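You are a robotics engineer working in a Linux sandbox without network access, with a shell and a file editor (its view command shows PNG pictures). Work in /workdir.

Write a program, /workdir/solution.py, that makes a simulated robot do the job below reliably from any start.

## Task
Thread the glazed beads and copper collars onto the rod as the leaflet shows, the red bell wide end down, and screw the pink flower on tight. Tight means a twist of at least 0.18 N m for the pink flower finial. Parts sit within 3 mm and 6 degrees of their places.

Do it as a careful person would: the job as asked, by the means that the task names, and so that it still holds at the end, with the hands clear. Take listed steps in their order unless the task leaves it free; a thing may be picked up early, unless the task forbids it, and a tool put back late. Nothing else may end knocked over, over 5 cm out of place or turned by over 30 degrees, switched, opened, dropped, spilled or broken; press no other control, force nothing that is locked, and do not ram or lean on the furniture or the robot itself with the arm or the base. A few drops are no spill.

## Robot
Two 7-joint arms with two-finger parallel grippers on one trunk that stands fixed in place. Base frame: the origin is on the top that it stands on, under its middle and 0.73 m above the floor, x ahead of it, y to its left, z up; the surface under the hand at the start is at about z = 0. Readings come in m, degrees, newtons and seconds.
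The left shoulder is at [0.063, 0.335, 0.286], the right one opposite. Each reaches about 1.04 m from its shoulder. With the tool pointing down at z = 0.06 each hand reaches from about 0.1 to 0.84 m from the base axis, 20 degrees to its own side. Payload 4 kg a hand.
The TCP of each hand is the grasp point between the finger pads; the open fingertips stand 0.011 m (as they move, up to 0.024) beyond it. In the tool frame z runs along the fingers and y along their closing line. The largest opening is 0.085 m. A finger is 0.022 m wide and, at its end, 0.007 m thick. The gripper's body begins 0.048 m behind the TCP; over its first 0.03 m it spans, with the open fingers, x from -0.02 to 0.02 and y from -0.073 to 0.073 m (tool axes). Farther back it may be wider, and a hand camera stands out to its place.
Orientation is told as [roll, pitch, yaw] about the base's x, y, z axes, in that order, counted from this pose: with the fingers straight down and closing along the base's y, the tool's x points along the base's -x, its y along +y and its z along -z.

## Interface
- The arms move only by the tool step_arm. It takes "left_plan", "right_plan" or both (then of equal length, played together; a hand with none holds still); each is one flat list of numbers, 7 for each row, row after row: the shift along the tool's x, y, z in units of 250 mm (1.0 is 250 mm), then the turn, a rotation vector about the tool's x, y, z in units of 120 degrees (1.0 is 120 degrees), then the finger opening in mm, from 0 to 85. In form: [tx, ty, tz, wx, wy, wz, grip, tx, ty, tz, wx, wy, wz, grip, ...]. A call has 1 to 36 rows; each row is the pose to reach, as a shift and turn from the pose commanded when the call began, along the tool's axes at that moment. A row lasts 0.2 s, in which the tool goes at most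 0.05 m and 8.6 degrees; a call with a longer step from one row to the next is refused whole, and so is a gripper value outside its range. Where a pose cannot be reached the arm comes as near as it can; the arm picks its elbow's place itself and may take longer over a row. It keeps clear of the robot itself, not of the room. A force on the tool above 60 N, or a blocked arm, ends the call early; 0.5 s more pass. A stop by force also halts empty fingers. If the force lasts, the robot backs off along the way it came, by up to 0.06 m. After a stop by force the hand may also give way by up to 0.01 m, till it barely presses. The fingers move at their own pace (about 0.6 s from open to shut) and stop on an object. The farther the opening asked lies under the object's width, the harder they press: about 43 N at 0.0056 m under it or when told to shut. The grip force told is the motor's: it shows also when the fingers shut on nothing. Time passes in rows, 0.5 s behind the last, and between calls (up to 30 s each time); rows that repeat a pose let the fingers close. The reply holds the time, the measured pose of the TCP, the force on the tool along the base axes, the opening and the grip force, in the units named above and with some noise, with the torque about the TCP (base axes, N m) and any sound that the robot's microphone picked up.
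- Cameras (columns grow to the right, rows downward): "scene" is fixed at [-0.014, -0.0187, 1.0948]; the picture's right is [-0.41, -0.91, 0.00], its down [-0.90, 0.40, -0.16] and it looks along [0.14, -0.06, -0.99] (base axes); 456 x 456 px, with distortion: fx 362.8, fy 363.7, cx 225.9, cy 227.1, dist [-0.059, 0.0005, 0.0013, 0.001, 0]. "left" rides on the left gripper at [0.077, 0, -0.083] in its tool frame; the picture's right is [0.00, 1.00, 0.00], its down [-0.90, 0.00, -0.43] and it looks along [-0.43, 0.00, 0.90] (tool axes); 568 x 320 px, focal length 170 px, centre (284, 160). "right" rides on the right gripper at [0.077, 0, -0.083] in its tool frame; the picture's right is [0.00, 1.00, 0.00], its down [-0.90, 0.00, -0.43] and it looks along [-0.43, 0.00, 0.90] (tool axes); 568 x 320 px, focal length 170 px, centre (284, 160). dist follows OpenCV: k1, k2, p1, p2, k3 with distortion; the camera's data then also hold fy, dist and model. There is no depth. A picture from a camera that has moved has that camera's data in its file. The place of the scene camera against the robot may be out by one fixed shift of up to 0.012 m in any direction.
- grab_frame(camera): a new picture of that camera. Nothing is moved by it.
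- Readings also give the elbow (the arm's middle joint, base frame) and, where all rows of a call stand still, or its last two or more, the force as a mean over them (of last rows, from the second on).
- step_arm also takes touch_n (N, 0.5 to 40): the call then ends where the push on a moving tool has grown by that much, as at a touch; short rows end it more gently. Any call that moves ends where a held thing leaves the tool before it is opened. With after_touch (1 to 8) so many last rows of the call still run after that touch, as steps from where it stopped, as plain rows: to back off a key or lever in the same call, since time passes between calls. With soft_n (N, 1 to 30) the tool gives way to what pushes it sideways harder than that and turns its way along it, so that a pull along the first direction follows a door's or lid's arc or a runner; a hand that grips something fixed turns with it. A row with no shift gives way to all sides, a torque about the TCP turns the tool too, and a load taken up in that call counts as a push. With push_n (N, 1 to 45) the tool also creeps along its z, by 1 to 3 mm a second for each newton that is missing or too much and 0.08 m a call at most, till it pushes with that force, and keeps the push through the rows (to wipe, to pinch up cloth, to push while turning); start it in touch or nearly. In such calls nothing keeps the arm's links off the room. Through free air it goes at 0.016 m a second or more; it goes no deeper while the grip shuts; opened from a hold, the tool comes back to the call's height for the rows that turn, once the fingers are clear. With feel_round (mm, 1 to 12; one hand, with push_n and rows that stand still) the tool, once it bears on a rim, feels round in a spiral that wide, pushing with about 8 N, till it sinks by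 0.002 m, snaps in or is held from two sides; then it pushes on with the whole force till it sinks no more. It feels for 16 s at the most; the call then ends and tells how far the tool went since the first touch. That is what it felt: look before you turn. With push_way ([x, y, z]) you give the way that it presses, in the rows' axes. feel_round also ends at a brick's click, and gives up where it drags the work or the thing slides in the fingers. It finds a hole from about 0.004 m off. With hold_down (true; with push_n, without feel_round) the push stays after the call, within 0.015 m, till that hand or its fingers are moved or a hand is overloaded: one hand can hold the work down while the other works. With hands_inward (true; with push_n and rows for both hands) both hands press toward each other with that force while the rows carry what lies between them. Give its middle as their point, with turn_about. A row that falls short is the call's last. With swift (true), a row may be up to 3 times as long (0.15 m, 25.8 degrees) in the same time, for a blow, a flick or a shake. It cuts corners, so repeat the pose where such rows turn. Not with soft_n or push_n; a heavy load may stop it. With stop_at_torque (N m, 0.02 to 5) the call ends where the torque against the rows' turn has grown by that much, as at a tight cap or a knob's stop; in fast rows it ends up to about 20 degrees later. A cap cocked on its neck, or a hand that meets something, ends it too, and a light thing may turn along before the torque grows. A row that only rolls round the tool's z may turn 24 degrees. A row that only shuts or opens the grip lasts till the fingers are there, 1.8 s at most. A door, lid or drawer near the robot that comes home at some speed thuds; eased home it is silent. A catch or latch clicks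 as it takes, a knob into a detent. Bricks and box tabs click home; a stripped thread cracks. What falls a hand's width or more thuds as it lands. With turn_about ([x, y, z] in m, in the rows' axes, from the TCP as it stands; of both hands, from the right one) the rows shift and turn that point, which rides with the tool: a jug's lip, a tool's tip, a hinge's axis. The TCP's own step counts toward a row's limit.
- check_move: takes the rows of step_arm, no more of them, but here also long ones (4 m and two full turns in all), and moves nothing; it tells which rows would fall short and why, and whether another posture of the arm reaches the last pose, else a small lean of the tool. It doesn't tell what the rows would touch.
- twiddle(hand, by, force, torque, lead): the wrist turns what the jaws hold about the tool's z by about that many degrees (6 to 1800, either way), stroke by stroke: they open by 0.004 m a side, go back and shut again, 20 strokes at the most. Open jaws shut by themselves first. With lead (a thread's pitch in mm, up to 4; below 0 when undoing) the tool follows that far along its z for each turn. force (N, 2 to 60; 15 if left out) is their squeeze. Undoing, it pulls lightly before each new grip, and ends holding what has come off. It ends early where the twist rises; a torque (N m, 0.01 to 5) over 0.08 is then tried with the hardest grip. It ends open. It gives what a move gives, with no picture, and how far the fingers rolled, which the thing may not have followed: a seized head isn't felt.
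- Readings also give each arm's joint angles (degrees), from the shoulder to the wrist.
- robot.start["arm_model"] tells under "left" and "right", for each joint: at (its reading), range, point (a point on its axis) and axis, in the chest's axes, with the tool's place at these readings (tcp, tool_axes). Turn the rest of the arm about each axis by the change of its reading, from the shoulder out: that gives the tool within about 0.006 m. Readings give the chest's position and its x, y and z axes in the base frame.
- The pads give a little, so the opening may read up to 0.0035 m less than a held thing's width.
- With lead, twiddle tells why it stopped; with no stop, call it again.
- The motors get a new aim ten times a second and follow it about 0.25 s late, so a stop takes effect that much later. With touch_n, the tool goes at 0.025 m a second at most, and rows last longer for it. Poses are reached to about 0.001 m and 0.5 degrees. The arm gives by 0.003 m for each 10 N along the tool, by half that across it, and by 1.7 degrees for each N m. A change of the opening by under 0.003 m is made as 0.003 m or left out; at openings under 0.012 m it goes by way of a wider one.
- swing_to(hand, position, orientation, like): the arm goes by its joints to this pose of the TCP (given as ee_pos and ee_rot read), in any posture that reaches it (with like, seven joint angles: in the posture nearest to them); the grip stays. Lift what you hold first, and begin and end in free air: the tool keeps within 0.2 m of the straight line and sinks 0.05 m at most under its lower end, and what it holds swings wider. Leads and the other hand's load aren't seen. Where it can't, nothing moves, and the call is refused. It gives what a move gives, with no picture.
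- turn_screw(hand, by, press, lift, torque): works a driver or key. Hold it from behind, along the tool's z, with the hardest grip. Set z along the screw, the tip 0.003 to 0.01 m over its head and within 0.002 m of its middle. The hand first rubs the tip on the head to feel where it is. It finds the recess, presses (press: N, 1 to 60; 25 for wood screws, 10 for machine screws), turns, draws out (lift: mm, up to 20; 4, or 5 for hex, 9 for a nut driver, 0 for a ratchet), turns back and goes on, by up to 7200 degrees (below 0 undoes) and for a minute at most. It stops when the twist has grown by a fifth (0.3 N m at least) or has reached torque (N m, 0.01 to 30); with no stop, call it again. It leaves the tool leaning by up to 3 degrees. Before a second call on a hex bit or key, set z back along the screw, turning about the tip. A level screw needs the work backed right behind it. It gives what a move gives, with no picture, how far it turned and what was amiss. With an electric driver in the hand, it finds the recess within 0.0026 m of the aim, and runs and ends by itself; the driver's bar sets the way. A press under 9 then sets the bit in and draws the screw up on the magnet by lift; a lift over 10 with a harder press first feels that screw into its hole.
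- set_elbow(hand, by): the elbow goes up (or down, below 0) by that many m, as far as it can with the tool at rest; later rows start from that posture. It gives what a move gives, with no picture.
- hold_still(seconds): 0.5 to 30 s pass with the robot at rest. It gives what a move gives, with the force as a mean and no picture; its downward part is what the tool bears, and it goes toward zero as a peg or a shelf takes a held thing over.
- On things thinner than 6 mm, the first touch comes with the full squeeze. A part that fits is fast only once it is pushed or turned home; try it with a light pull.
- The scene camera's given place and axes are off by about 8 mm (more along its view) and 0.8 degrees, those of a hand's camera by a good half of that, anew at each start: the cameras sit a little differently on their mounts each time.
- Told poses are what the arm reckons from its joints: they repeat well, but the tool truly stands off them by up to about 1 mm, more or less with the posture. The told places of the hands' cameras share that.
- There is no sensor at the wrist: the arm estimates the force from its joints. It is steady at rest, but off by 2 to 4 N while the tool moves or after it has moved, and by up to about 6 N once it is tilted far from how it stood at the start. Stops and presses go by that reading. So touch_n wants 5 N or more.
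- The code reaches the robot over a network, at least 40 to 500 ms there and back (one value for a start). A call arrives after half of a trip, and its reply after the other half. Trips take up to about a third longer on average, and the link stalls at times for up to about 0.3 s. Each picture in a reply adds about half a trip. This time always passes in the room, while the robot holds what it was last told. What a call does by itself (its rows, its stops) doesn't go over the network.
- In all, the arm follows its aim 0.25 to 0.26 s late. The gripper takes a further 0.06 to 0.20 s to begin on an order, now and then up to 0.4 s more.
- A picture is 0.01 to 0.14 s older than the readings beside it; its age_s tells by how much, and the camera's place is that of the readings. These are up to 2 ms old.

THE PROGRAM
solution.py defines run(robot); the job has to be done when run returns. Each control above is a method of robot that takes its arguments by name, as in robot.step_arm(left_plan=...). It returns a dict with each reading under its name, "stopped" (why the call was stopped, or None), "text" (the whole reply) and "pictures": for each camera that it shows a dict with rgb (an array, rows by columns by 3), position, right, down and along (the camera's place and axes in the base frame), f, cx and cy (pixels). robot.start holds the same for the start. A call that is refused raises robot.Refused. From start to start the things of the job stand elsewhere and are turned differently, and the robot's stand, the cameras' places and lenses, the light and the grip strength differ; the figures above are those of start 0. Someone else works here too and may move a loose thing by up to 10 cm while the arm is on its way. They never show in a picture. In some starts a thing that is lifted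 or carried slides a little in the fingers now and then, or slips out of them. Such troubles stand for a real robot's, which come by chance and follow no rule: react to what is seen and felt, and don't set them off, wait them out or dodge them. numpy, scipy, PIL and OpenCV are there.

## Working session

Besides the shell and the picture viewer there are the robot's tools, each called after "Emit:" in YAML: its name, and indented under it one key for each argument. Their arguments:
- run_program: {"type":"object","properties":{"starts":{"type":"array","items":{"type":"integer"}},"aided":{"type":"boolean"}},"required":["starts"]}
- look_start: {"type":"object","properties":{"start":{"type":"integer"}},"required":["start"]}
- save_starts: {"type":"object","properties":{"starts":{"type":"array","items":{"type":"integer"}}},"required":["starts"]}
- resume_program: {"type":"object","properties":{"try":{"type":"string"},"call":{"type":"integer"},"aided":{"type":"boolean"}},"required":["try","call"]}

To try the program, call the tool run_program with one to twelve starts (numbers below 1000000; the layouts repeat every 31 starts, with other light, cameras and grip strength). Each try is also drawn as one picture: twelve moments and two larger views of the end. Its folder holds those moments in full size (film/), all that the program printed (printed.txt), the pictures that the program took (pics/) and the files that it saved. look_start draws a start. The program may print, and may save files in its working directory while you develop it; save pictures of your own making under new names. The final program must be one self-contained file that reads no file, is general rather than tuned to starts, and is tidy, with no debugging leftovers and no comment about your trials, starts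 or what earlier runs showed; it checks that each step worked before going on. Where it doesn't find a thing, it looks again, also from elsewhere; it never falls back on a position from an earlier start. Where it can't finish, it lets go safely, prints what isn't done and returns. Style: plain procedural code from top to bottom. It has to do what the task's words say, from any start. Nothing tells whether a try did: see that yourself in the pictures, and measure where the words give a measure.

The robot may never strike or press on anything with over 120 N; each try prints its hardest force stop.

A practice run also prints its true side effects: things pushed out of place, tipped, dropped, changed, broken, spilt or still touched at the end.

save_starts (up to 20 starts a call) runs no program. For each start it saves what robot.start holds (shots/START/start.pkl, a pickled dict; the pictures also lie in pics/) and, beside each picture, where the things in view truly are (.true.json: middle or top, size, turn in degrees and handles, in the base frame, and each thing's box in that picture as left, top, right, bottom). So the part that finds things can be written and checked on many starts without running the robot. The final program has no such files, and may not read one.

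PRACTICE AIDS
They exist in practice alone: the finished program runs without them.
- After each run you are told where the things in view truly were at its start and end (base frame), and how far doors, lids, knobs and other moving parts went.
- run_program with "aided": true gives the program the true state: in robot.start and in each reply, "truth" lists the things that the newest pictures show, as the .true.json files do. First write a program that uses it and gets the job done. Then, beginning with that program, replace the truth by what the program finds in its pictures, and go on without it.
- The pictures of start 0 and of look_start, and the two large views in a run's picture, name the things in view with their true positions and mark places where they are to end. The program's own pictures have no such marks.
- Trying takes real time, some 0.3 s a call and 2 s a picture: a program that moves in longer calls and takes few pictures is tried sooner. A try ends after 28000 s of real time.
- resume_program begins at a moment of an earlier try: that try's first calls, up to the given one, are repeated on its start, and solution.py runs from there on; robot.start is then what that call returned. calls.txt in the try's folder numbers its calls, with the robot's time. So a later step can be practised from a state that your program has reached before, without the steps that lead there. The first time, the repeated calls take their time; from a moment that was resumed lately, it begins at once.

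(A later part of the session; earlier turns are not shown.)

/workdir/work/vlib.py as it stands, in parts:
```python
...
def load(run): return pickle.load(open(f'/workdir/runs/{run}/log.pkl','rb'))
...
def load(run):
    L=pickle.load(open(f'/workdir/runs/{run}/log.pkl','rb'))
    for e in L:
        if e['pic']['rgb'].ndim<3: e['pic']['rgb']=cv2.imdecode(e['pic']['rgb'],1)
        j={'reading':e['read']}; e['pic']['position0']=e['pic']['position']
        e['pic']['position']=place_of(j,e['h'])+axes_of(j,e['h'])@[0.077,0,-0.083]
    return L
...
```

View /workdir/runs/027_start110/film.png

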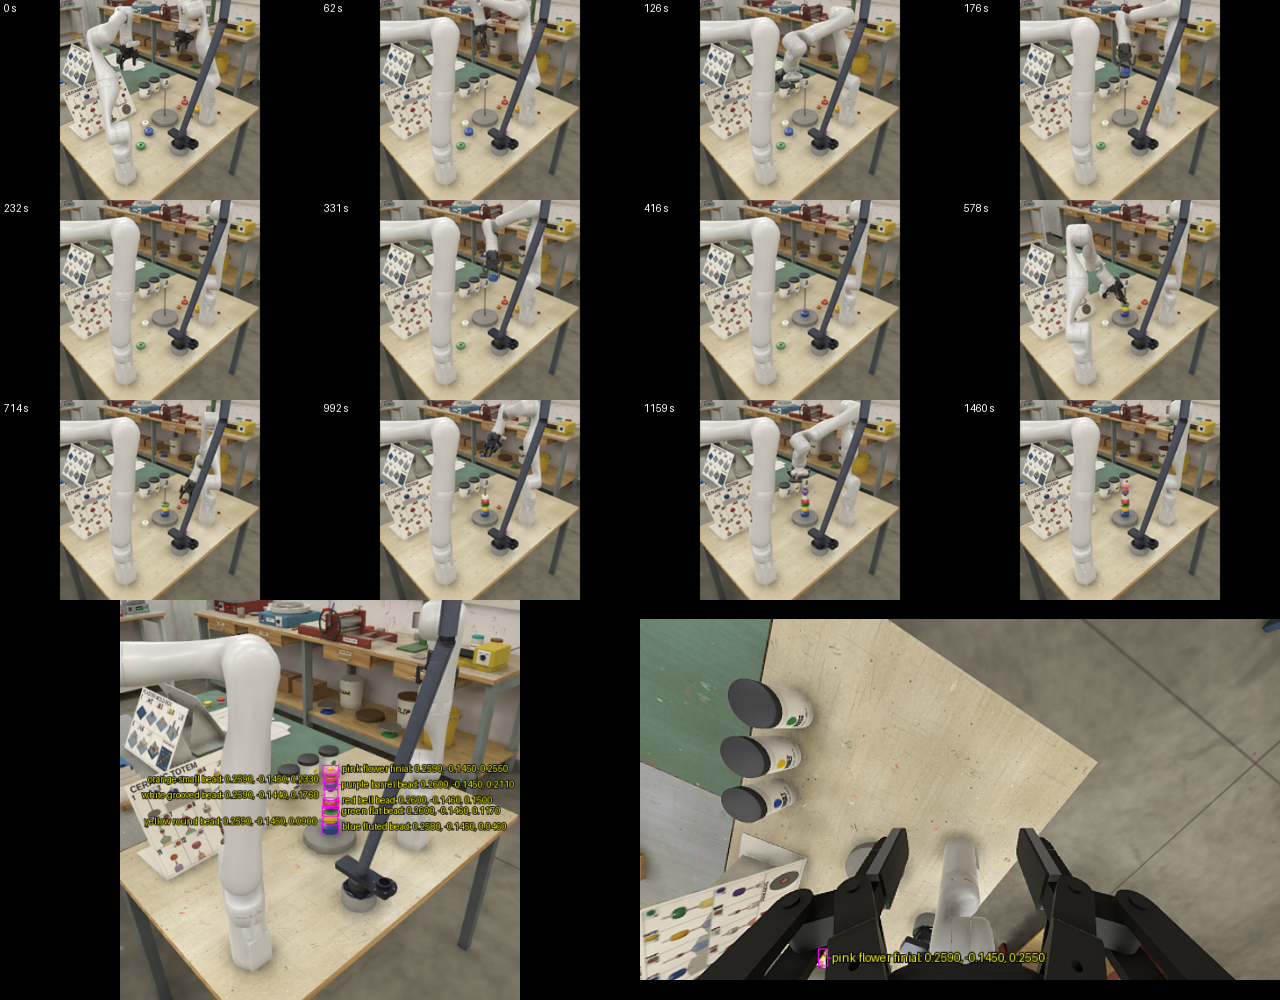

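```bash
cd /workdir; ls runs/027_start110/pics | grep png | head -24 | tr '\n' ' '; python - <<'E'
import glob,json
from PIL import Image
import numpy as np
fs=sorted(glob.glob('runs/027_start110/pics/*.png'))
fs=[f for f in fs if 'scene' not in f]
print(len(fs))
for f in fs[10:24]:
    j=json.load(open(f[:-4]+'.json')); print(f[-16:],np.round(j.get('position'),4))
E
```

```text
000_left.png 000_right.png 000_scene.png 007_left.png 010_left.png 013_left.png 015_left.png 018_left.png 022_right.png 025_right.png 028_right.png 030_right.png 033_right.png 038_right.png 045_right.png 052_right.png 054_right.png 056_right.png 061_right.png 064_right.png 067_right.png 071_right.png 074_right.png 083_left.png 134
cs/030_right.png [ 0.4155 -0.3538  0.393 ]
cs/033_right.png [ 0.2355 -0.6398  0.5089]
cs/038_right.png [0.1232 0.0879 0.1238]
cs/045_right.png [0.1225 0.0882 0.0485]
cs/052_right.png [ 0.3219 -0.2556  0.339 ]
cs/054_right.png [ 0.3796 -0.1872  0.3389]
cs/056_right.png [ 0.35   -0.2222  0.3393]
cs/061_right.png [ 0.3502 -0.2199  0.2883]
cs/064_right.png [ 0.3504 -0.2195  0.2883]
cs/067_right.png [ 0.3504 -0.2196  0.2879]
cs/071_right.png [ 0.3501 -0.2195  0.2886]
cs/074_right.png [ 0.3499 -0.2196  0.2878]
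ics/083_left.png [0.4067 0.368  0.517 ]
ics/086_left.png [0.3755 0.0856 0.5368]
```

```bash
cd /workdir; python - <<'E'
from PIL import Image
ims=[Image.open(f'runs/027_start110/pics/{n}_right.png').crop((164,90,404,300)).resize((480,420),Image.LANCZOS) for n in ('038','045','056','061','067','074')]
W=Image.new('RGB',(1440,840))
for i,m in enumerate(ims): W.paste(m,(i%3*480,i//3*420))
W.save('work/a.png')
E
```

```text
(no output)
```

View /workdir/work/a.png

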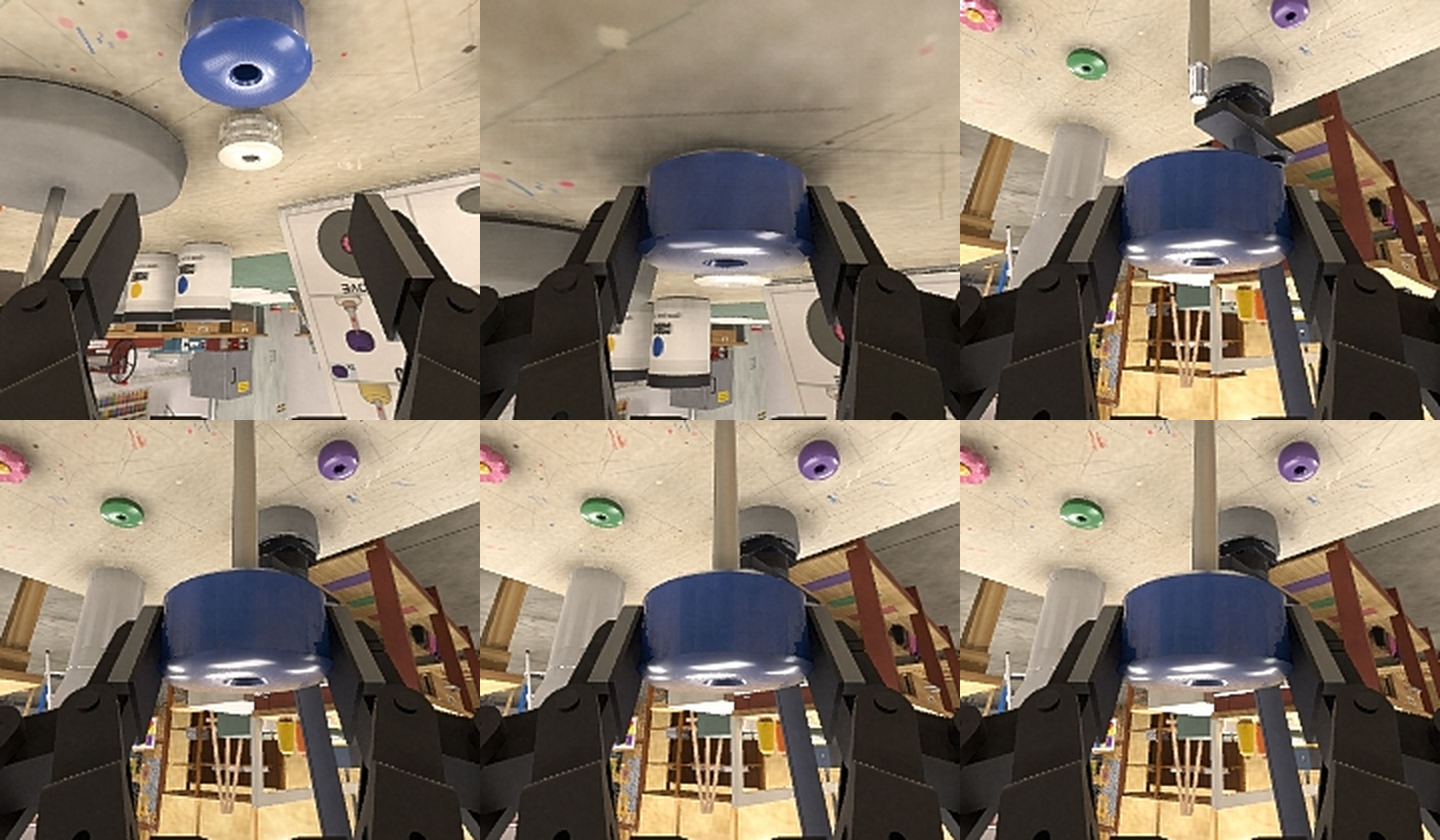

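Emit:
run_program:
  starts: [101,102,103,104,105,106,107,109,111,112,114,115]
  aided: false

```text
start 101: the program ran to its end; ended at 958 s after 363 calls; force stops 0; side effects: none; picture: runs/028_start101/film.png
truly, at the start (base frame, m): blue fluted bead middle [0.388, 0.272, 0.014], turned -112.0 degrees; copper collar middle [0.059, -0.204, 0.006], turned -21.0 degrees; yellow round bead middle [0.383, -0.408, 0.019], turned 79.0 degrees; green flat bead middle [0.284, 0.042, 0.008], turned -89.0 degrees; copper collar middle [0.347, -0.258, 0.006], turned -155.0 degrees; red bell bead middle [0.5, -0.289, 0.014], turned -56.0 degrees; white grooved bead middle [0.093, 0.167, 0.012], turned -25.0 degrees; copper collar middle [0.169, -0.326, 0.006], turned -109.0 degrees; purple barrel bead middle [0.292, -0.403, 0.013], turned 44.0 degrees; orange small bead middle [0.128, -0.038, 0.009], turned 6.0 degrees; pink flower finial middle [0.258, 0.182, 0.013], turned 58.0 degrees; totem leaflet middle [0.601, 0.234, 0.133], turned -91.0 degrees; totem base middle [0.31, -0.095, 0.128], turned -90.0 degrees; glaze jar middle [0.63, -0.195, 0.053], turned -76.0 degrees; glaze jar middle [0.645, -0.31, 0.053], turned -90.0 degrees; glaze jar middle [0.645, -0.425, 0.053], turned -104.0 degrees
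truly, at the end (base frame, m): blue fluted bead middle [0.309, -0.097, 0.046], turned -150.0 degrees; yellow round bead middle [0.31, -0.097, 0.09], turned 144.0 degrees; green flat bead middle [0.31, -0.097, 0.117], turned -88.0 degrees; red bell bead middle [0.31, -0.097, 0.15], turned -165.0 degrees; white grooved bead middle [0.309, -0.096, 0.176], turned 146.0 degrees; purple barrel bead middle [0.31, -0.097, 0.211], turned -95.0 degrees; orange small bead middle [0.31, -0.097, 0.233], turned 6.0 degrees; pink flower finial middle [0.31, -0.097, 0.255], turned -73.0 degrees
step 2, collar: it is not in the fingers
The totem is built and the flower is tight.

start 102: the program ran to its end; ended at 991 s after 385 calls; force stops 0; side effects: none; picture: runs/028_start102/film.png
truly, at the start (base frame, m): blue fluted bead middle [0.402, 0.247, 0.014], turned 66.0 degrees; copper collar middle [0.504, -0.388, 0.006], turned 38.0 degrees; yellow round bead middle [0.245, -0.271, 0.019], turned 94.0 degrees; copper collar middle [0.332, -0.411, 0.006], turned 109.0 degrees; red bell bead middle [0.358, -0.251, 0.014], turned -150.0 degrees; white grooved bead middle [0.325, 0.19, 0.012], turned 171.0 degrees; copper collar middle [0.435, -0.363, 0.006], turned 27.0 degrees; purple barrel bead middle [0.256, -0.398, 0.013], turned 39.0 degrees; orange small bead middle [0.211, 0.109, 0.009], turned 116.0 degrees; pink flower finial middle [0.343, 0.356, 0.013], turned 175.0 degrees; totem leaflet middle [0.604, 0.169, 0.133], turned -89.0 degrees; glaze jar middle [0.63, -0.195, 0.053], turned -76.0 degrees; glaze jar middle [0.645, -0.31, 0.053], turned -90.0 degrees; glaze jar middle [0.645, -0.425, 0.053], turned -104.0 degrees; totem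 base middle [0.31, -0.095, 0.128], turned -90.0 degrees
truly, at the end (base frame, m): blue fluted bead middle [0.309, -0.095, 0.046], turned 33.0 degrees; yellow round bead middle [0.31, -0.095, 0.09], turned 4.0 degrees; green flat bead middle [0.309, -0.095, 0.117], turned 148.0 degrees; red bell bead middle [0.311, -0.095, 0.15], turned 61.0 degrees; white grooved bead middle [0.31, -0.094, 0.176], turned -59.0 degrees; purple barrel bead middle [0.31, -0.095, 0.211], turned 5.0 degrees; orange small bead middle [0.31, -0.095, 0.233], turned 91.0 degrees; pink flower finial middle [0.31, -0.094, 0.255], turned 43.0 degrees
step 7, white: it no longer sits as it was taken
The totem is built and the flower is tight.

start 103: the program ran to its end; ended at 954 s after 348 calls; force stops 0; side effects: none; picture: runs/028_start103/film.png
truly, at the start (base frame, m): blue fluted bead middle [0.356, 0.185, 0.014], turned -158.0 degrees; copper collar middle [0.325, 0.03, 0.006], turned 110.0 degrees; yellow round bead middle [0.343, -0.379, 0.019], turned -64.0 degrees; green flat bead middle [0.264, 0.307, 0.008], turned -163.0 degrees; copper collar middle [0.446, -0.248, 0.006], turned 175.0 degrees; red bell bead middle [0.343, -0.276, 0.014], turned -166.0 degrees; white grooved bead middle [0.452, 0.184, 0.012], turned 150.0 degrees; copper collar middle [0.305, 0.079, 0.006], turned 148.0 degrees; purple barrel bead middle [0.139, -0.096, 0.013], turned -163.0 degrees; orange small bead middle [0.497, -0.13, 0.009], turned 169.0 degrees; pink flower finial middle [0.439, 0.318, 0.013], turned 147.0 degrees; glaze jar middle [0.63, -0.195, 0.053], turned -76.0 degrees; totem leaflet middle [0.604, 0.17, 0.133], turned -87.0 degrees;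 glaze jar middle [0.645, -0.31, 0.053], turned -90.0 degrees; glaze jar middle [0.645, -0.425, 0.053], turned -104.0 degrees; totem base middle [0.31, -0.095, 0.128], turned -90.0 degrees
truly, at the end (base frame, m): blue fluted bead middle [0.309, -0.095, 0.046], turned 172.0 degrees; yellow round bead middle [0.31, -0.096, 0.09], turned 165.0 degrees; green flat bead middle [0.31, -0.095, 0.117], turned 36.0 degrees; red bell bead middle [0.31, -0.096, 0.15], turned 73.0 degrees; white grooved bead middle [0.31, -0.095, 0.176], turned 120.0 degrees; purple barrel bead middle [0.31, -0.096, 0.211], turned -174.0 degrees; orange small bead middle [0.31, -0.096, 0.233], turned 65.0 degrees; pink flower finial middle [0.31, -0.095, 0.255], turned -35.0 degrees
The totem is built and the flower is tight.

start 104: the program ran to its end; ended at 847 s after 337 calls; force stops 0; side effects: none; picture: runs/028_start104/film.png
truly, at the start (base frame, m): blue fluted bead middle [0.528, 0.037, 0.014], turned 106.0 degrees; copper collar middle [0.131, -0.116, 0.006], turned -116.0 degrees; yellow round bead middle [0.042, 0.102, 0.019], turned -41.0 degrees; green flat bead middle [0.355, -0.348, 0.008], turned -151.0 degrees; copper collar middle [0.13, -0.017, 0.006], turned -69.0 degrees; red bell bead middle [0.17, 0.247, 0.014], turned -83.0 degrees; white grooved bead middle [0.534, -0.214, 0.012], turned -145.0 degrees; purple barrel bead middle [0.218, 0.093, 0.013], turned 161.0 degrees; orange small bead middle [0.194, -0.191, 0.009], turned 134.0 degrees; pink flower finial middle [0.426, -0.239, 0.013], turned 168.0 degrees; totem leaflet middle [0.298, -0.514, 0.133], turned 135.0 degrees; totem base middle [0.279, -0.081, 0.128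], turned 135.0 degrees
truly, at the end (base frame, m): blue fluted bead middle [0.279, -0.083, 0.046], turned -74.0 degrees; yellow round bead middle [0.28, -0.082, 0.09], turned 79.0 degrees; green flat bead middle [0.279, -0.081, 0.117], turned -91.0 degrees; red bell bead middle [0.28, -0.082, 0.15], turned 106.0 degrees; white grooved bead middle [0.279, -0.082, 0.176], turned 164.0 degrees; purple barrel bead middle [0.279, -0.083, 0.212], turned 141.0 degrees; orange small bead middle [0.279, -0.082, 0.233], turned 23.0 degrees; pink flower finial middle [0.279, -0.082, 0.255], turned 65.0 degrees; totem leaflet middle [0.298, -0.514, 0.133], turned 135.0 degrees
The totem is built and the flower is tight.

start 105: the program ran to its end; ended at 798 s after 338 calls; force stops 0; side effects: none; picture: runs/028_start105/film.png
truly, at the start (base frame, m): blue fluted bead middle [0.119, 0.013, 0.014], turned 94.0 degrees; copper collar middle [0.462, -0.191, 0.006], turned 173.0 degrees; yellow round bead middle [0.197, -0.267, 0.019], turned 50.0 degrees; green flat bead middle [0.38, 0.254, 0.008], turned 115.0 degrees; copper collar middle [0.416, -0.255, 0.006], turned -173.0 degrees; red bell bead middle [0.179, -0.459, 0.014], turned -134.0 degrees; white grooved bead middle [0.42, 0.078, 0.012], turned 15.0 degrees; copper collar middle [0.346, 0.092, 0.006], turned -110.0 degrees; purple barrel bead middle [0.411, -0.499, 0.013], turned -128.0 degrees; orange small bead middle [0.248, 0.322, 0.009], turned -39.0 degrees; pink flower finial middle [0.173, 0.183, 0.013], turned 156.0 degrees; glaze jar middle [0.645, -0.425, 0.053], turned -104.0 degrees; glaze jar middle [0.645, -0.31, 0.053], turned -90.0 degrees; totem base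 middle [0.31, -0.095, 0.128], turned -90.0 degrees; glaze jar middle [0.63, -0.195, 0.053], turned -76.0 degrees; totem leaflet middle [0.61, 0.208, 0.133], turned -91.0 degrees
truly, at the end (base frame, m): blue fluted bead middle [0.309, -0.096, 0.046], turned 136.0 degrees; yellow round bead middle [0.309, -0.096, 0.09], turned 81.0 degrees; green flat bead middle [0.308, -0.096, 0.117], turned 76.0 degrees; red bell bead middle [0.309, -0.096, 0.15], turned -3.0 degrees; white grooved bead middle [0.309, -0.096, 0.176], turned -4.0 degrees; purple barrel bead middle [0.309, -0.096, 0.211], turned -58.0 degrees; orange small bead middle [0.31, -0.095, 0.233], turned 151.0 degrees; pink flower finial middle [0.309, -0.095, 0.255], turned 15.0 degrees
The totem is built and the flower is tight.

start 106: the program ran to its end; ended at 760 s after 312 calls; force stops 0; side effects: none; picture: runs/028_start106/film.png
truly, at the start (base frame, m): blue fluted bead middle [0.124, -0.011, 0.014], turned 15.0 degrees; copper collar middle [0.454, -0.204, 0.006], turned 150.0 degrees; yellow round bead middle [0.529, -0.482, 0.019], turned 90.0 degrees; green flat bead middle [0.421, -0.031, 0.008], turned 58.0 degrees; copper collar middle [0.29, -0.485, 0.006], turned -2.0 degrees; red bell bead middle [0.464, -0.382, 0.014], turned 61.0 degrees; white grooved bead middle [0.273, -0.028, 0.012], turned -7.0 degrees; copper collar middle [0.241, -0.428, 0.006], turned -75.0 degrees; purple barrel bead middle [0.203, -0.338, 0.013], turned -156.0 degrees; orange small bead middle [0.234, 0.149, 0.009], turned 129.0 degrees; pink flower finial middle [0.425, 0.102, 0.013], turned -43.0 degrees; totem leaflet middle [0.613, 0.099, 0.133], turned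 -89.0 degrees; glaze jar middle [0.645, -0.41, 0.053], turned -90.0 degrees; glaze jar middle [0.645, -0.525, 0.053], turned -104.0 degrees; totem base middle [0.31, -0.195, 0.128], turned -90.0 degrees; glaze jar middle [0.63, -0.295, 0.053], turned -76.0 degrees
truly, at the end (base frame, m): blue fluted bead middle [0.31, -0.195, 0.046], turned 45.0 degrees; yellow round bead middle [0.309, -0.195, 0.09], turned -150.0 degrees; green flat bead middle [0.31, -0.195, 0.117], turned -135.0 degrees; red bell bead middle [0.311, -0.196, 0.15], turned 101.0 degrees; white grooved bead middle [0.31, -0.195, 0.176], turned -6.0 degrees; purple barrel bead middle [0.311, -0.195, 0.211], turned -16.0 degrees; orange small bead middle [0.31, -0.195, 0.233], turned 70.0 degrees; pink flower finial middle [0.31, -0.195, 0.255], turned 110.0 degrees
The totem is built and the flower is tight.

start 107: the program ran to its end; ended at 905 s after 331 calls; force stops 0; side effects: none; picture: runs/028_start107/film.png
truly, at the start (base frame, m): blue fluted bead middle [0.155, -0.013, 0.014], turned 48.0 degrees; copper collar middle [0.336, -0.479, 0.006], turned -134.0 degrees; yellow round bead middle [0.151, -0.158, 0.019], turned -5.0 degrees; green flat bead middle [0.178, 0.108, 0.008], turned 151.0 degrees; copper collar middle [0.444, -0.295, 0.006], turned -170.0 degrees; red bell bead middle [0.361, -0.317, 0.014], turned 100.0 degrees; white grooved bead middle [0.28, 0.154, 0.012], turned 121.0 degrees; copper collar middle [0.435, -0.206, 0.006], turned -106.0 degrees; purple barrel bead middle [0.189, -0.267, 0.013], turned -106.0 degrees; orange small bead middle [0.476, -0.069, 0.009], turned 0.0 degrees; pink flower finial middle [0.318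, 0.239, 0.013], turned -9.0 degrees; totem leaflet middle [0.531, 0.21, 0.133], turned -85.0 degrees; glaze jar middle [0.645, -0.31, 0.053], turned -90.0 degrees; glaze jar middle [0.645, -0.425, 0.053], turned -104.0 degrees; glaze jar middle [0.63, -0.195, 0.053], turned -76.0 degrees; totem base middle [0.31, -0.095, 0.128], turned -90.0 degrees
truly, at the end (base frame, m): blue fluted bead middle [0.31, -0.094, 0.046], turned -162.0 degrees; yellow round bead middle [0.309, -0.095, 0.09], turned -26.0 degrees; green flat bead middle [0.309, -0.094, 0.117], turned -40.0 degrees; red bell bead middle [0.31, -0.095, 0.15], turned -41.0 degrees; white grooved bead middle [0.31, -0.095, 0.176], turned 80.0 degrees; purple barrel bead middle [0.309, -0.095, 0.211], turned -58.0 degrees; orange small bead middle [0.31, -0.095, 0.233], turned -131.0 degrees; pink flower finial middle [0.309, -0.095, 0.255], turned 174.0 degrees
The totem is built and the flower is tight.

start 109: the program ran to its end; ended at 1649 s after 641 calls; force stops 0; side effects: none; picture: runs/028_start109/film.png
truly, at the start (base frame, m): blue fluted bead middle [0.463, 0.232, 0.014], turned 124.0 degrees; copper collar middle [0.201, -0.142, 0.006], turned -107.0 degrees; yellow round bead middle [0.071, -0.058, 0.019], turned -140.0 degrees; green flat bead middle [0.566, 0.268, 0.008], turned -144.0 degrees; copper collar middle [0.146, -0.192, 0.006], turned -33.0 degrees; red bell bead middle [0.161, -0.022, 0.014], turned 175.0 degrees; white grooved bead middle [0.309, 0.313, 0.012], turned -169.0 degrees; copper collar middle [0.011, 0.092, 0.006], turned -34.0 degrees; purple barrel bead middle [0.277, -0.082, 0.013], turned -40.0 degrees; orange small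 bead middle [0.572, 0.473, 0.009], turned 58.0 degrees; pink flower finial middle [0.55, 0.378, 0.013], turned 22.0 degrees; glaze jar middle [0.449, -0.159, 0.053], turned -121.0 degrees; glaze jar middle [0.378, -0.251, 0.053], turned -135.0 degrees; totem base middle [0.293, 0.138, 0.128], turned -135.0 degrees; totem leaflet middle [0.686, 0.116, 0.133], turned -134.0 degrees; glaze jar middle [0.297, -0.332, 0.053], turned -149.0 degrees
truly, at the end (base frame, m): blue fluted bead middle [0.294, 0.137, 0.046], turned 69.0 degrees; yellow round bead middle [0.293, 0.138, 0.09], turned -70.0 degrees; green flat bead middle [0.293, 0.139, 0.117], turned 136.0 degrees; red bell bead middle [0.293, 0.137, 0.15], turned -146.0 degrees; white grooved bead middle [0.293, 0.137, 0.176], turned 171.0 degrees; copper collar middle [0.294, 0.138, 0.194], turned 36.0 degrees; purple barrel bead middle [0.294, 0.137, 0.212], turned 0.0 degrees; orange small bead middle [0.294, 0.137, 0.234], turned 0.0 degrees; pink flower finial middle [0.023, 0.264, 0.024], turned 168.0 degrees
step 11, flower: it is not in the fingers
step 11, flower: it is not to be seen
step 11, flower: it is not to be seen
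step 11, flower: it is not to be seen
step 11, flower: it is not to be seen
step 11, flower: it is not to be seen
step 11, flower: it is not to be seen
step 11, flower: it is not to be seen
Not done: flower

start 111: the program ran to its end; ended at 856 s after 350 calls; force stops 0; side effects: none; picture: runs/028_start111/film.png
truly, at the start (base frame, m): blue fluted bead middle [0.19, 0.105, 0.014], turned 107.0 degrees; copper collar middle [0.176, -0.373, 0.006], turned -93.0 degrees; yellow round bead middle [0.146, -0.162, 0.019], turned 139.0 degrees; green flat bead middle [0.404, 0.089, 0.008], turned -107.0 degrees; copper collar middle [0.297, -0.483, 0.006], turned -153.0 degrees; red bell bead middle [0.295, -0.42, 0.014], turned 96.0 degrees; white grooved bead middle [0.457, 0.008, 0.012], turned -140.0 degrees; copper collar middle [0.266, -0.335, 0.006], turned 142.0 degrees; purple barrel bead middle [0.119, -0.571, 0.013], turned 153.0 degrees; orange small bead middle [0.215, 0.013, 0.009], turned -2.0 degrees; pink flower finial middle [0.432, 0.247, 0.013], turned -163.0 degrees; glaze jar middle [0.645, -0.525, 0.053], turned -104.0 degrees; glaze jar middle [0.645, -0.41, 0.053], turned -90.0 degrees; totem leaflet middle [0.614, 0.028, 0.133], turned -90.0 degrees; glaze jar middle [0.63, -0.295, 0.053], turned -76.0 degrees; totem base middle [0.31, -0.195, 0.128], turned -90.0 degrees
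truly, at the end (base frame, m): blue fluted bead middle [0.31, -0.193, 0.046], turned -112.0 degrees; yellow round bead middle [0.31, -0.195, 0.09], turned 116.0 degrees; green flat bead middle [0.31, -0.193, 0.117], turned 40.0 degrees; red bell bead middle [0.311, -0.195, 0.15], turned -166.0 degrees; white grooved bead middle [0.31, -0.195, 0.176], turned -164.0 degrees; purple barrel bead middle [0.31, -0.195, 0.211], turned 59.0 degrees; orange small bead middle [0.31, -0.194, 0.233], turned 13.0 degrees; pink flower finial middle [0.31, -0.194, 0.255], turned 39.0 degrees
step 2, collar: it is not in the fingers
The totem is built and the flower is tight.

start 112: the program ran to its end; ended at 817 s after 326 calls; force stops 0; side effects: none; picture: runs/028_start112/film.png
truly, at the start (base frame, m): blue fluted bead middle [0.367, -0.314, 0.014], turned 152.0 degrees; copper collar middle [0.112, 0.141, 0.006], turned -101.0 degrees; yellow round bead middle [0.278, 0.17, 0.019], turned -171.0 degrees; green flat bead middle [0.489, -0.081, 0.008], turned -77.0 degrees; copper collar middle [0.179, 0.007, 0.006], turned 172.0 degrees; red bell bead middle [-0.007, 0.156, 0.014], turned -117.0 degrees; white grooved bead middle [0.697, -0.268, 0.012], turned 15.0 degrees; copper collar middle [0.053, -0.117, 0.006], turned 73.0 degrees; purple barrel bead middle [0.094, 0.219, 0.013], turned 145.0 degrees; orange small bead middle [0.148, -0.215, 0.009], turned -35.0 degrees; pink flower finial middle [0.442, -0.259, 0.013], turned -26.0 degrees; totem leaflet middle [0.31, -0.518, 0.133], turned 138.0 degrees; totem base middle [0.279, -0.081, 0.128], turned 135.0 degrees
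truly, at the end (base frame, m): blue fluted bead middle [0.279, -0.081, 0.046], turned 111.0 degrees; yellow round bead middle [0.279, -0.081, 0.09], turned 140.0 degrees; green flat bead middle [0.278, -0.08, 0.117], turned -68.0 degrees; red bell bead middle [0.279, -0.081, 0.15], turned 12.0 degrees; white grooved bead middle [0.278, -0.082, 0.176], turned 24.0 degrees; purple barrel bead middle [0.278, -0.08, 0.211], turned -37.0 degrees; orange small bead middle [0.279, -0.082, 0.233], turned -97.0 degrees; pink flower finial middle [0.278, -0.081, 0.255], turned -163.0 degrees; totem leaflet middle [0.31, -0.518, 0.133], turned 138.0 degrees
The totem is built and the flower is tight.

start 114: the program ran to its end; ended at 794 s after 334 calls; force stops 0; side effects: none; picture: runs/028_start114/film.png
truly, at the start (base frame, m): blue fluted bead middle [0.262, 0.338, 0.014], turned 134.0 degrees; copper collar middle [0.157, 0.275, 0.006], turned -19.0 degrees; yellow round bead middle [0.014, 0.114, 0.019], turned -140.0 degrees; green flat bead middle [0.581, 0.381, 0.008], turned 165.0 degrees; copper collar middle [0.073, 0.027, 0.006], turned 163.0 degrees; red bell bead middle [0.164, -0.068, 0.014], turned 13.0 degrees; white grooved bead middle [0.339, 0.281, 0.012], turned 120.0 degrees; copper collar middle [0.23, -0.11, 0.006], turned 25.0 degrees; purple barrel bead middle [0.35, -0.024, 0.013], turned -75.0 degrees; orange small bead middle [0.207, 0.236, 0.009], turned -178.0 degrees; pink flower finial middle [0.45, 0.205, 0.013], turned 43.0 degrees; totem base middle [0.293, 0.138, 0.128], turned -135.0 degrees; glaze jar middle [0.449, -0.159, 0.053], turned -121.0 degrees; glaze jar middle [0.378, -0.251, 0.053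], turned -135.0 degrees; totem leaflet middle [0.708, 0.165, 0.133], turned -136.0 degrees
truly, at the end (base frame, m): blue fluted bead middle [0.293, 0.137, 0.046], turned 124.0 degrees; yellow round bead middle [0.294, 0.137, 0.09], turned 8.0 degrees; green flat bead middle [0.294, 0.138, 0.117], turned 73.0 degrees; red bell bead middle [0.293, 0.138, 0.15], turned 52.0 degrees; white grooved bead middle [0.293, 0.138, 0.176], turned 98.0 degrees; purple barrel bead middle [0.293, 0.138, 0.211], turned 133.0 degrees; orange small bead middle [0.293, 0.138, 0.233], turned 151.0 degrees; pink flower finial middle [0.293, 0.138, 0.255], turned -90.0 degrees
The totem is built and the flower is tight.

start 115: the program ran to its end; ended at 1006 s after 343 calls; force stops 0; side effects: none; picture: runs/028_start115/film.png
truly, at the start (base frame, m): blue fluted bead middle [0.137, -0.013, 0.014], turned -165.0 degrees; copper collar middle [0.32, 0.067, 0.006], turned -100.0 degrees; yellow round bead middle [0.472, -0.194, 0.019], turned -135.0 degrees; green flat bead middle [0.216, -0.242, 0.008], turned -105.0 degrees; copper collar middle [0.145, -0.352, 0.006], turned 26.0 degrees; red bell bead middle [0.238, -0.337, 0.014], turned 5.0 degrees; white grooved bead middle [0.436, 0.082, 0.012], turned 105.0 degrees; copper collar middle [0.464, -0.062, 0.006], turned 45.0 degrees; purple barrel bead middle [0.346, -0.391, 0.013], turned -133.0 degrees; orange small bead middle [0.241, 0.167, 0.009], turned 47.0 degrees; pink flower finial middle [0.32, 0.247, 0.013], turned -21.0 degrees; glaze jar middle [0.645, -0.425, 0.053], turned -104.0 degrees; totem leaflet middle [0.601, 0.187, 0.133], turned -91.0 degrees; glaze jar middle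 [0.645, -0.31, 0.053], turned -90.0 degrees; glaze jar middle [0.63, -0.195, 0.053], turned -76.0 degrees; totem base middle [0.31, -0.095, 0.128], turned -90.0 degrees
truly, at the end (base frame, m): blue fluted bead middle [0.309, -0.095, 0.046], turned -126.0 degrees; yellow round bead middle [0.31, -0.094, 0.09], turned 102.0 degrees; green flat bead middle [0.31, -0.094, 0.117], turned 173.0 degrees; red bell bead middle [0.309, -0.095, 0.15], turned 3.0 degrees; white grooved bead middle [0.309, -0.095, 0.176], turned 92.0 degrees; purple barrel bead middle [0.309, -0.094, 0.211], turned -64.0 degrees; orange small bead middle [0.31, -0.094, 0.233], turned 4.0 degrees; pink flower finial middle [0.309, -0.094, 0.255], turned -145.0 degrees
The totem is built and the flower is tight.
```

View /workdir/runs/028_start109/film.png

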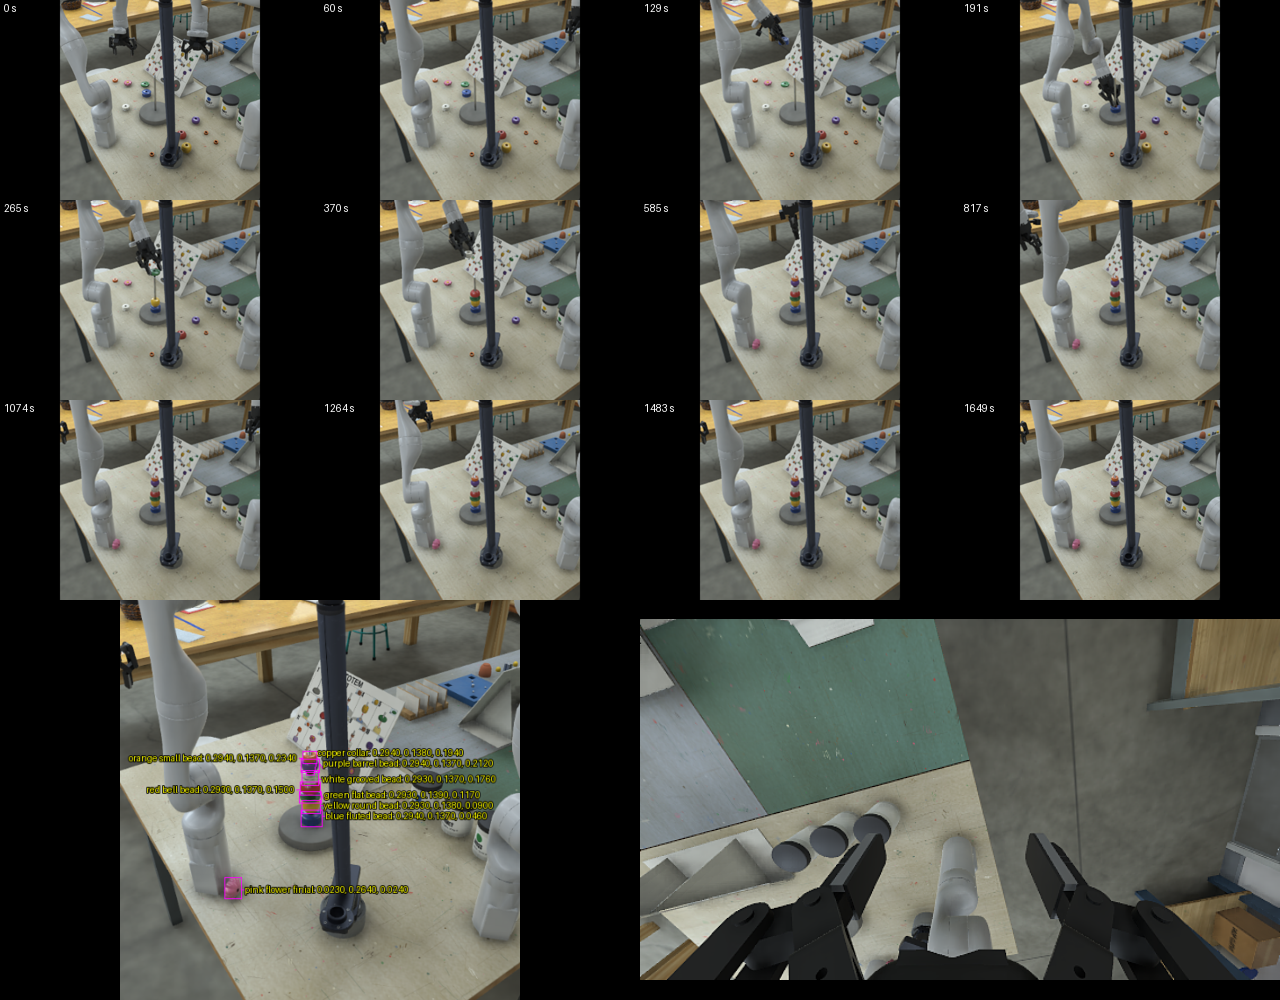

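```bash
cd /workdir; awk '$1>=283 && $1<=345 {printf "%s:%s:%s ", $1,$2,$4}' runs/028_start109/calls.txt
```

```text
283:528.1:step_arm 284:528.3:grab_frame 285:530.2:step_arm 286:531.5:step_arm 287:533.5:step_arm 288:534.8:step_arm 289:536.4:step_arm 290:536.6:grab_frame 291:537.7:step_arm 292:541.3:swing_to 293:541.5:check_move 294:543.7:step_arm 295:543.8:grab_frame 296:547.5:step_arm 297:548.4:step_arm 298:549.4:step_arm 299:550.3:step_arm 300:552.2:step_arm 301:552.4:grab_frame 302:555.5:step_arm 303:558.8:swing_to 304:558.9:check_move 305:560.2:step_arm 306:560.4:grab_frame 307:561.7:step_arm 308:561.9:grab_frame 309:562.5:step_arm 310:565.2:hold_still 311:566.2:step_arm 312:567.7:step_arm 313:574.3:swing_to 314:574.4:grab_frame 315:585.1:swing_to 316:585.3:grab_frame 317:591.5:swing_to 318:591.6:grab_frame 319:595.4:swing_to 320:595.5:grab_frame 321:599.0:swing_to 322:599.1:grab_frame 323:600.7:step_arm 324:608.7:swing_to 325:608.9:grab_frame 326:619.5:swing_to 327:619.7:grab_frame 328:625.9:swing_to 329:626.1:grab_frame 330:629.8:swing_to 331:630.0:grab_frame 332:633.4:swing_to 333:633.6:grab_frame 334:635.6:step_arm 335:644.1:swing_to 336:644.2:grab_frame 337:648.0:swing_to 338:648.1:grab_frame 339:654.5:swing_to 340:654.6:grab_frame 341:662.3:swing_to 342:662.4:grab_frame 343:666.9:swing_to 344:667.0:grab_frame 345:675.6:swing_to 
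```

```bash
cd /workdir; python - <<'E'
import glob,json
from PIL import Image, ImageDraw
import numpy as np
fs=sorted(f for f in glob.glob('runs/028_start109/pics/*.png') if 'scene' not in f)
calls=[l.split() for l in open('runs/028_start109/calls.txt')]
g=[int(c[0]) for c in calls if c[-1]=='grab_frame']
fs=fs[2:]
print(len(fs),len(g))
m=dict(zip(g,fs))
ims=[Image.open(m[k]).crop((164,90,404,300)).resize((360,315),Image.LANCZOS) for k in (295,301,306,308)]
W=Image.new('RGB',(1440,315+2*320))
for i,x in enumerate(ims): W.paste(x,(i*360,0))
P=np.array([0.023,0.264,0.024]); k=0
for c in g:
    if 313<c<370:
        j=json.load(open(m[c][:-4]+'.json')); d=P-j['position']; z=d@j['along']
        u,v=j['cx']+j['f']*(d@j['right'])/z,j['cy']+j['f']*(d@j['down'])/z
        if z>0 and 0<u<568 and 0<v<320 and k<12:
            x=Image.open(m[c]).crop((int(u)-36,int(v)-48,int(u)+36,int(v)+48)).resize((240,320),Image.LANCZOS); ImageDraw.Draw(x).text((3,3),str(c),fill='red')
            W.paste(x,(k%6*240,315+k//6*320)); k+=1
W.save('work/a.png')
E
```

```text
214 214
```

View /workdir/work/a.png

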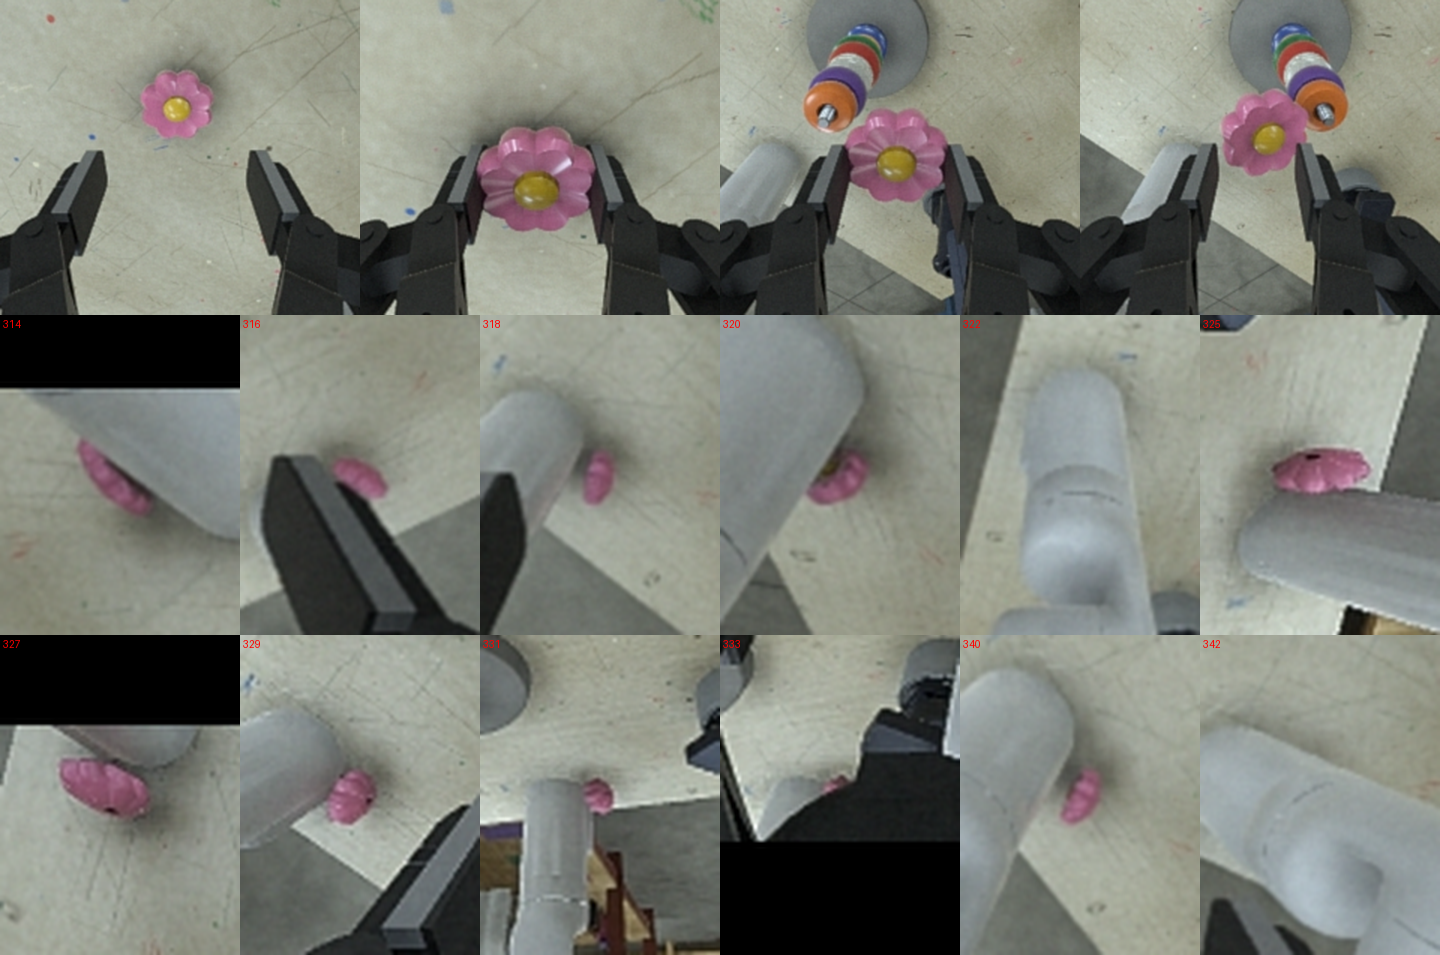

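```bash
cd /workdir; python - <<'E'
import glob,re
A={'step_arm':'s','grab_frame':'G','swing_to':'W','check_move':'c','hold_still':'H','twiddle':'T'}
for d in sorted(glob.glob('runs/0[12][04678]_*')):
    if d[5:8] not in ('014','016','020','027','028'): continue
    C=[l.split() for l in open(d+'/calls.txt') if l[0].isdigit()]
    S=''.join(A.get(c[3],'?') for c in C)
    T=[l.strip() for l in open(d+'/printed.txt') if l.startswith('step')]
    H=[m.start() for m in re.finditer('H',S)]
    for t,h in list(zip(T,H))[:3]:
        print(d[5:],t[5:42].ljust(38),h+1,S[max(0,h-22):h])
E
```

```text
014_start11 1, blue: it is not in the fingers      33 WGWGsWGWGWGWGWGWcsGsss
014_start11 9, purple: the grip on it does not lo  300 GsssssssssGsWWcsGsssGs
014_start11 9, purple: the grip on it does not lo  340 GWGWGWGWcsGsWWcsGsssGs
016_start10 6, red: it is not where it was seen    168 GsWcsGsGsGsssssGsWWcsG
016_start10 11, flower: it does not come tight on  354 sssGsWcsGsGsGssGTTTTTs
016_start10 11, flower: it is not to be seen       405 GWGWGWsWGWGWGWGWGWWcsG
016_start12 1, blue: it is not in the fingers      34 WGsWGWGWGWGWGWcsGsssss
016_start12 4, green: it is not in the fingers     150 sGsGsssssGsWcsGsssssGs
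016_start13 1, blue: it is not where it was seen   30 GWGWGWGsWGWGWGWGWGWcsG
016_start14 1, blue: it is not in the fingers      35 WGsWGWGWGWGWGWcsGsssss
016_start15 3, yellow: it is not in the fingers    90 sGsGsGsssssGsWcsGsssss
016_start15 3, yellow: no clear way for a hand     119 GWGWGWGsWGWGWGWGWGWcsG
016_start15 3, yellow: no clear way for a hand     147 GWGWGWGsWGWGWGWGWGWcsG
016_start17 5, collar: it is not in the fingers    147 sGsssssGsWcsGsssGsWsWW
016_start17 5, collar: its hole does not find the  274 sssGsssGsssGsssGsssGss
016_start17 6, red: it is not in the fingers       365 ssGssssGssGsWcsGssssGs
016_start4 5, collar: it is not in the fingers    139 GsGsGsssssGsWWcsGsssss
016_start5 4, green: it is not in the fingers     110 GsGsGsssssGsWWcsGsssss
016_start5 4, green: it is not in the fingers     148 WGWGWGWGWcsGsWcsGsssGs
016_start6 4, green: it is not in the fingers     114 sGsGsGsssssGsWcsGsssss
020_start62 5, collar: it is not in the fingers    147 sssssGsWcsGsssssGsWsWW
020_start81 3, yellow: it is not in the fingers    82 WcsGsGsGsssssGsWcsGsss
020_start84 7, white: it is not in the fingers     207 sGsGsssGssssGsWWcsGsss
020_start88 2, collar: it is not in the fingers    65 GsssssGsWcsGsssssGsWWW
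027_start100 1, blue: it is not in the fingers      36 sWGWGWGWGWGWcsGsssssGs
027_start100 7, white: it is not in the fingers     225 sGsGsssssGsWcsGsssssGs
027_start110 1, blue: it sticks on the rod          62 sGsGsssGssGssGssGssGss
027_start110 6, red: it is not in the fingers       242 GsGsGsssssGsWWcsGsssGs
027_start110 7, white: it is not in the fingers     303 GsGsssGssGsWcsGsssssGs
027_start93 1, blue: it is not in the fingers      37 sWGWGWGWGWGWcsGsssssGs
027_start96 9, purple: the grip on it does not lo  253 sGsssssGsWWcsGsssssGss
027_start97 5, collar: it is not in the fingers    139 GsGsssssGsWWcsGsssssGs
028_start101 2, collar: it is not in the fingers    63 sGsGsssssGsWcsGsssssGs
028_start102 7, white: it no longer sits as it was  223 sGsWcsGsGsGsssGssGssGs
028_start109 11, flower: it is not in the fingers   310 ssGsWcsGsssssGsWcsGsGs
028_start109 11, flower: it is not to be seen       357 WGWGWGWGWGWsWGWGWGWGWG
028_start109 11, flower: it is not to be seen       404 WGWGWGWGWGWsWGWGWGWGWG
028_start111 2, collar: it is not in the fingers    63 GsssssGsWcsGsssssGsWWW
```

```bash
cd /workdir; python - <<'E'
import glob,json
from PIL import Image, ImageDraw
import numpy as np
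d='runs/028_start102'
fs=sorted(f for f in glob.glob(d+'/pics/*.png') if 'scene' not in f)[2:]
g=[int(c[0]) for c in map(str.split,open(d+'/calls.txt')) if c[-1]=='grab_frame']
m=dict(zip(g,fs)); ks=[k for k in g if 195<k<223]
W=Image.new('RGB',(1200,525))
for i,k in enumerate(ks[-8:]):
    print(k,np.round(json.load(open(m[k][:-4]+'.json'))['position'],4))
    W.paste(Image.open(m[k]).crop((204,120,364,260)).resize((300,262),Image.LANCZOS),(i%4*300,i//4*262))
W.save('work/a.png')
E
```

```text
196 [0.3846 0.2932 0.1249]
202 [0.3847 0.2923 0.0503]
207 [ 0.4303 -0.0534  0.3418]
209 [0.3714 0.0163 0.3419]
211 [ 0.4012 -0.0186  0.3408]
215 [ 0.4006 -0.0209  0.2895]
218 [ 0.4005 -0.0213  0.2899]
221 [ 0.4005 -0.0212  0.2897]
```

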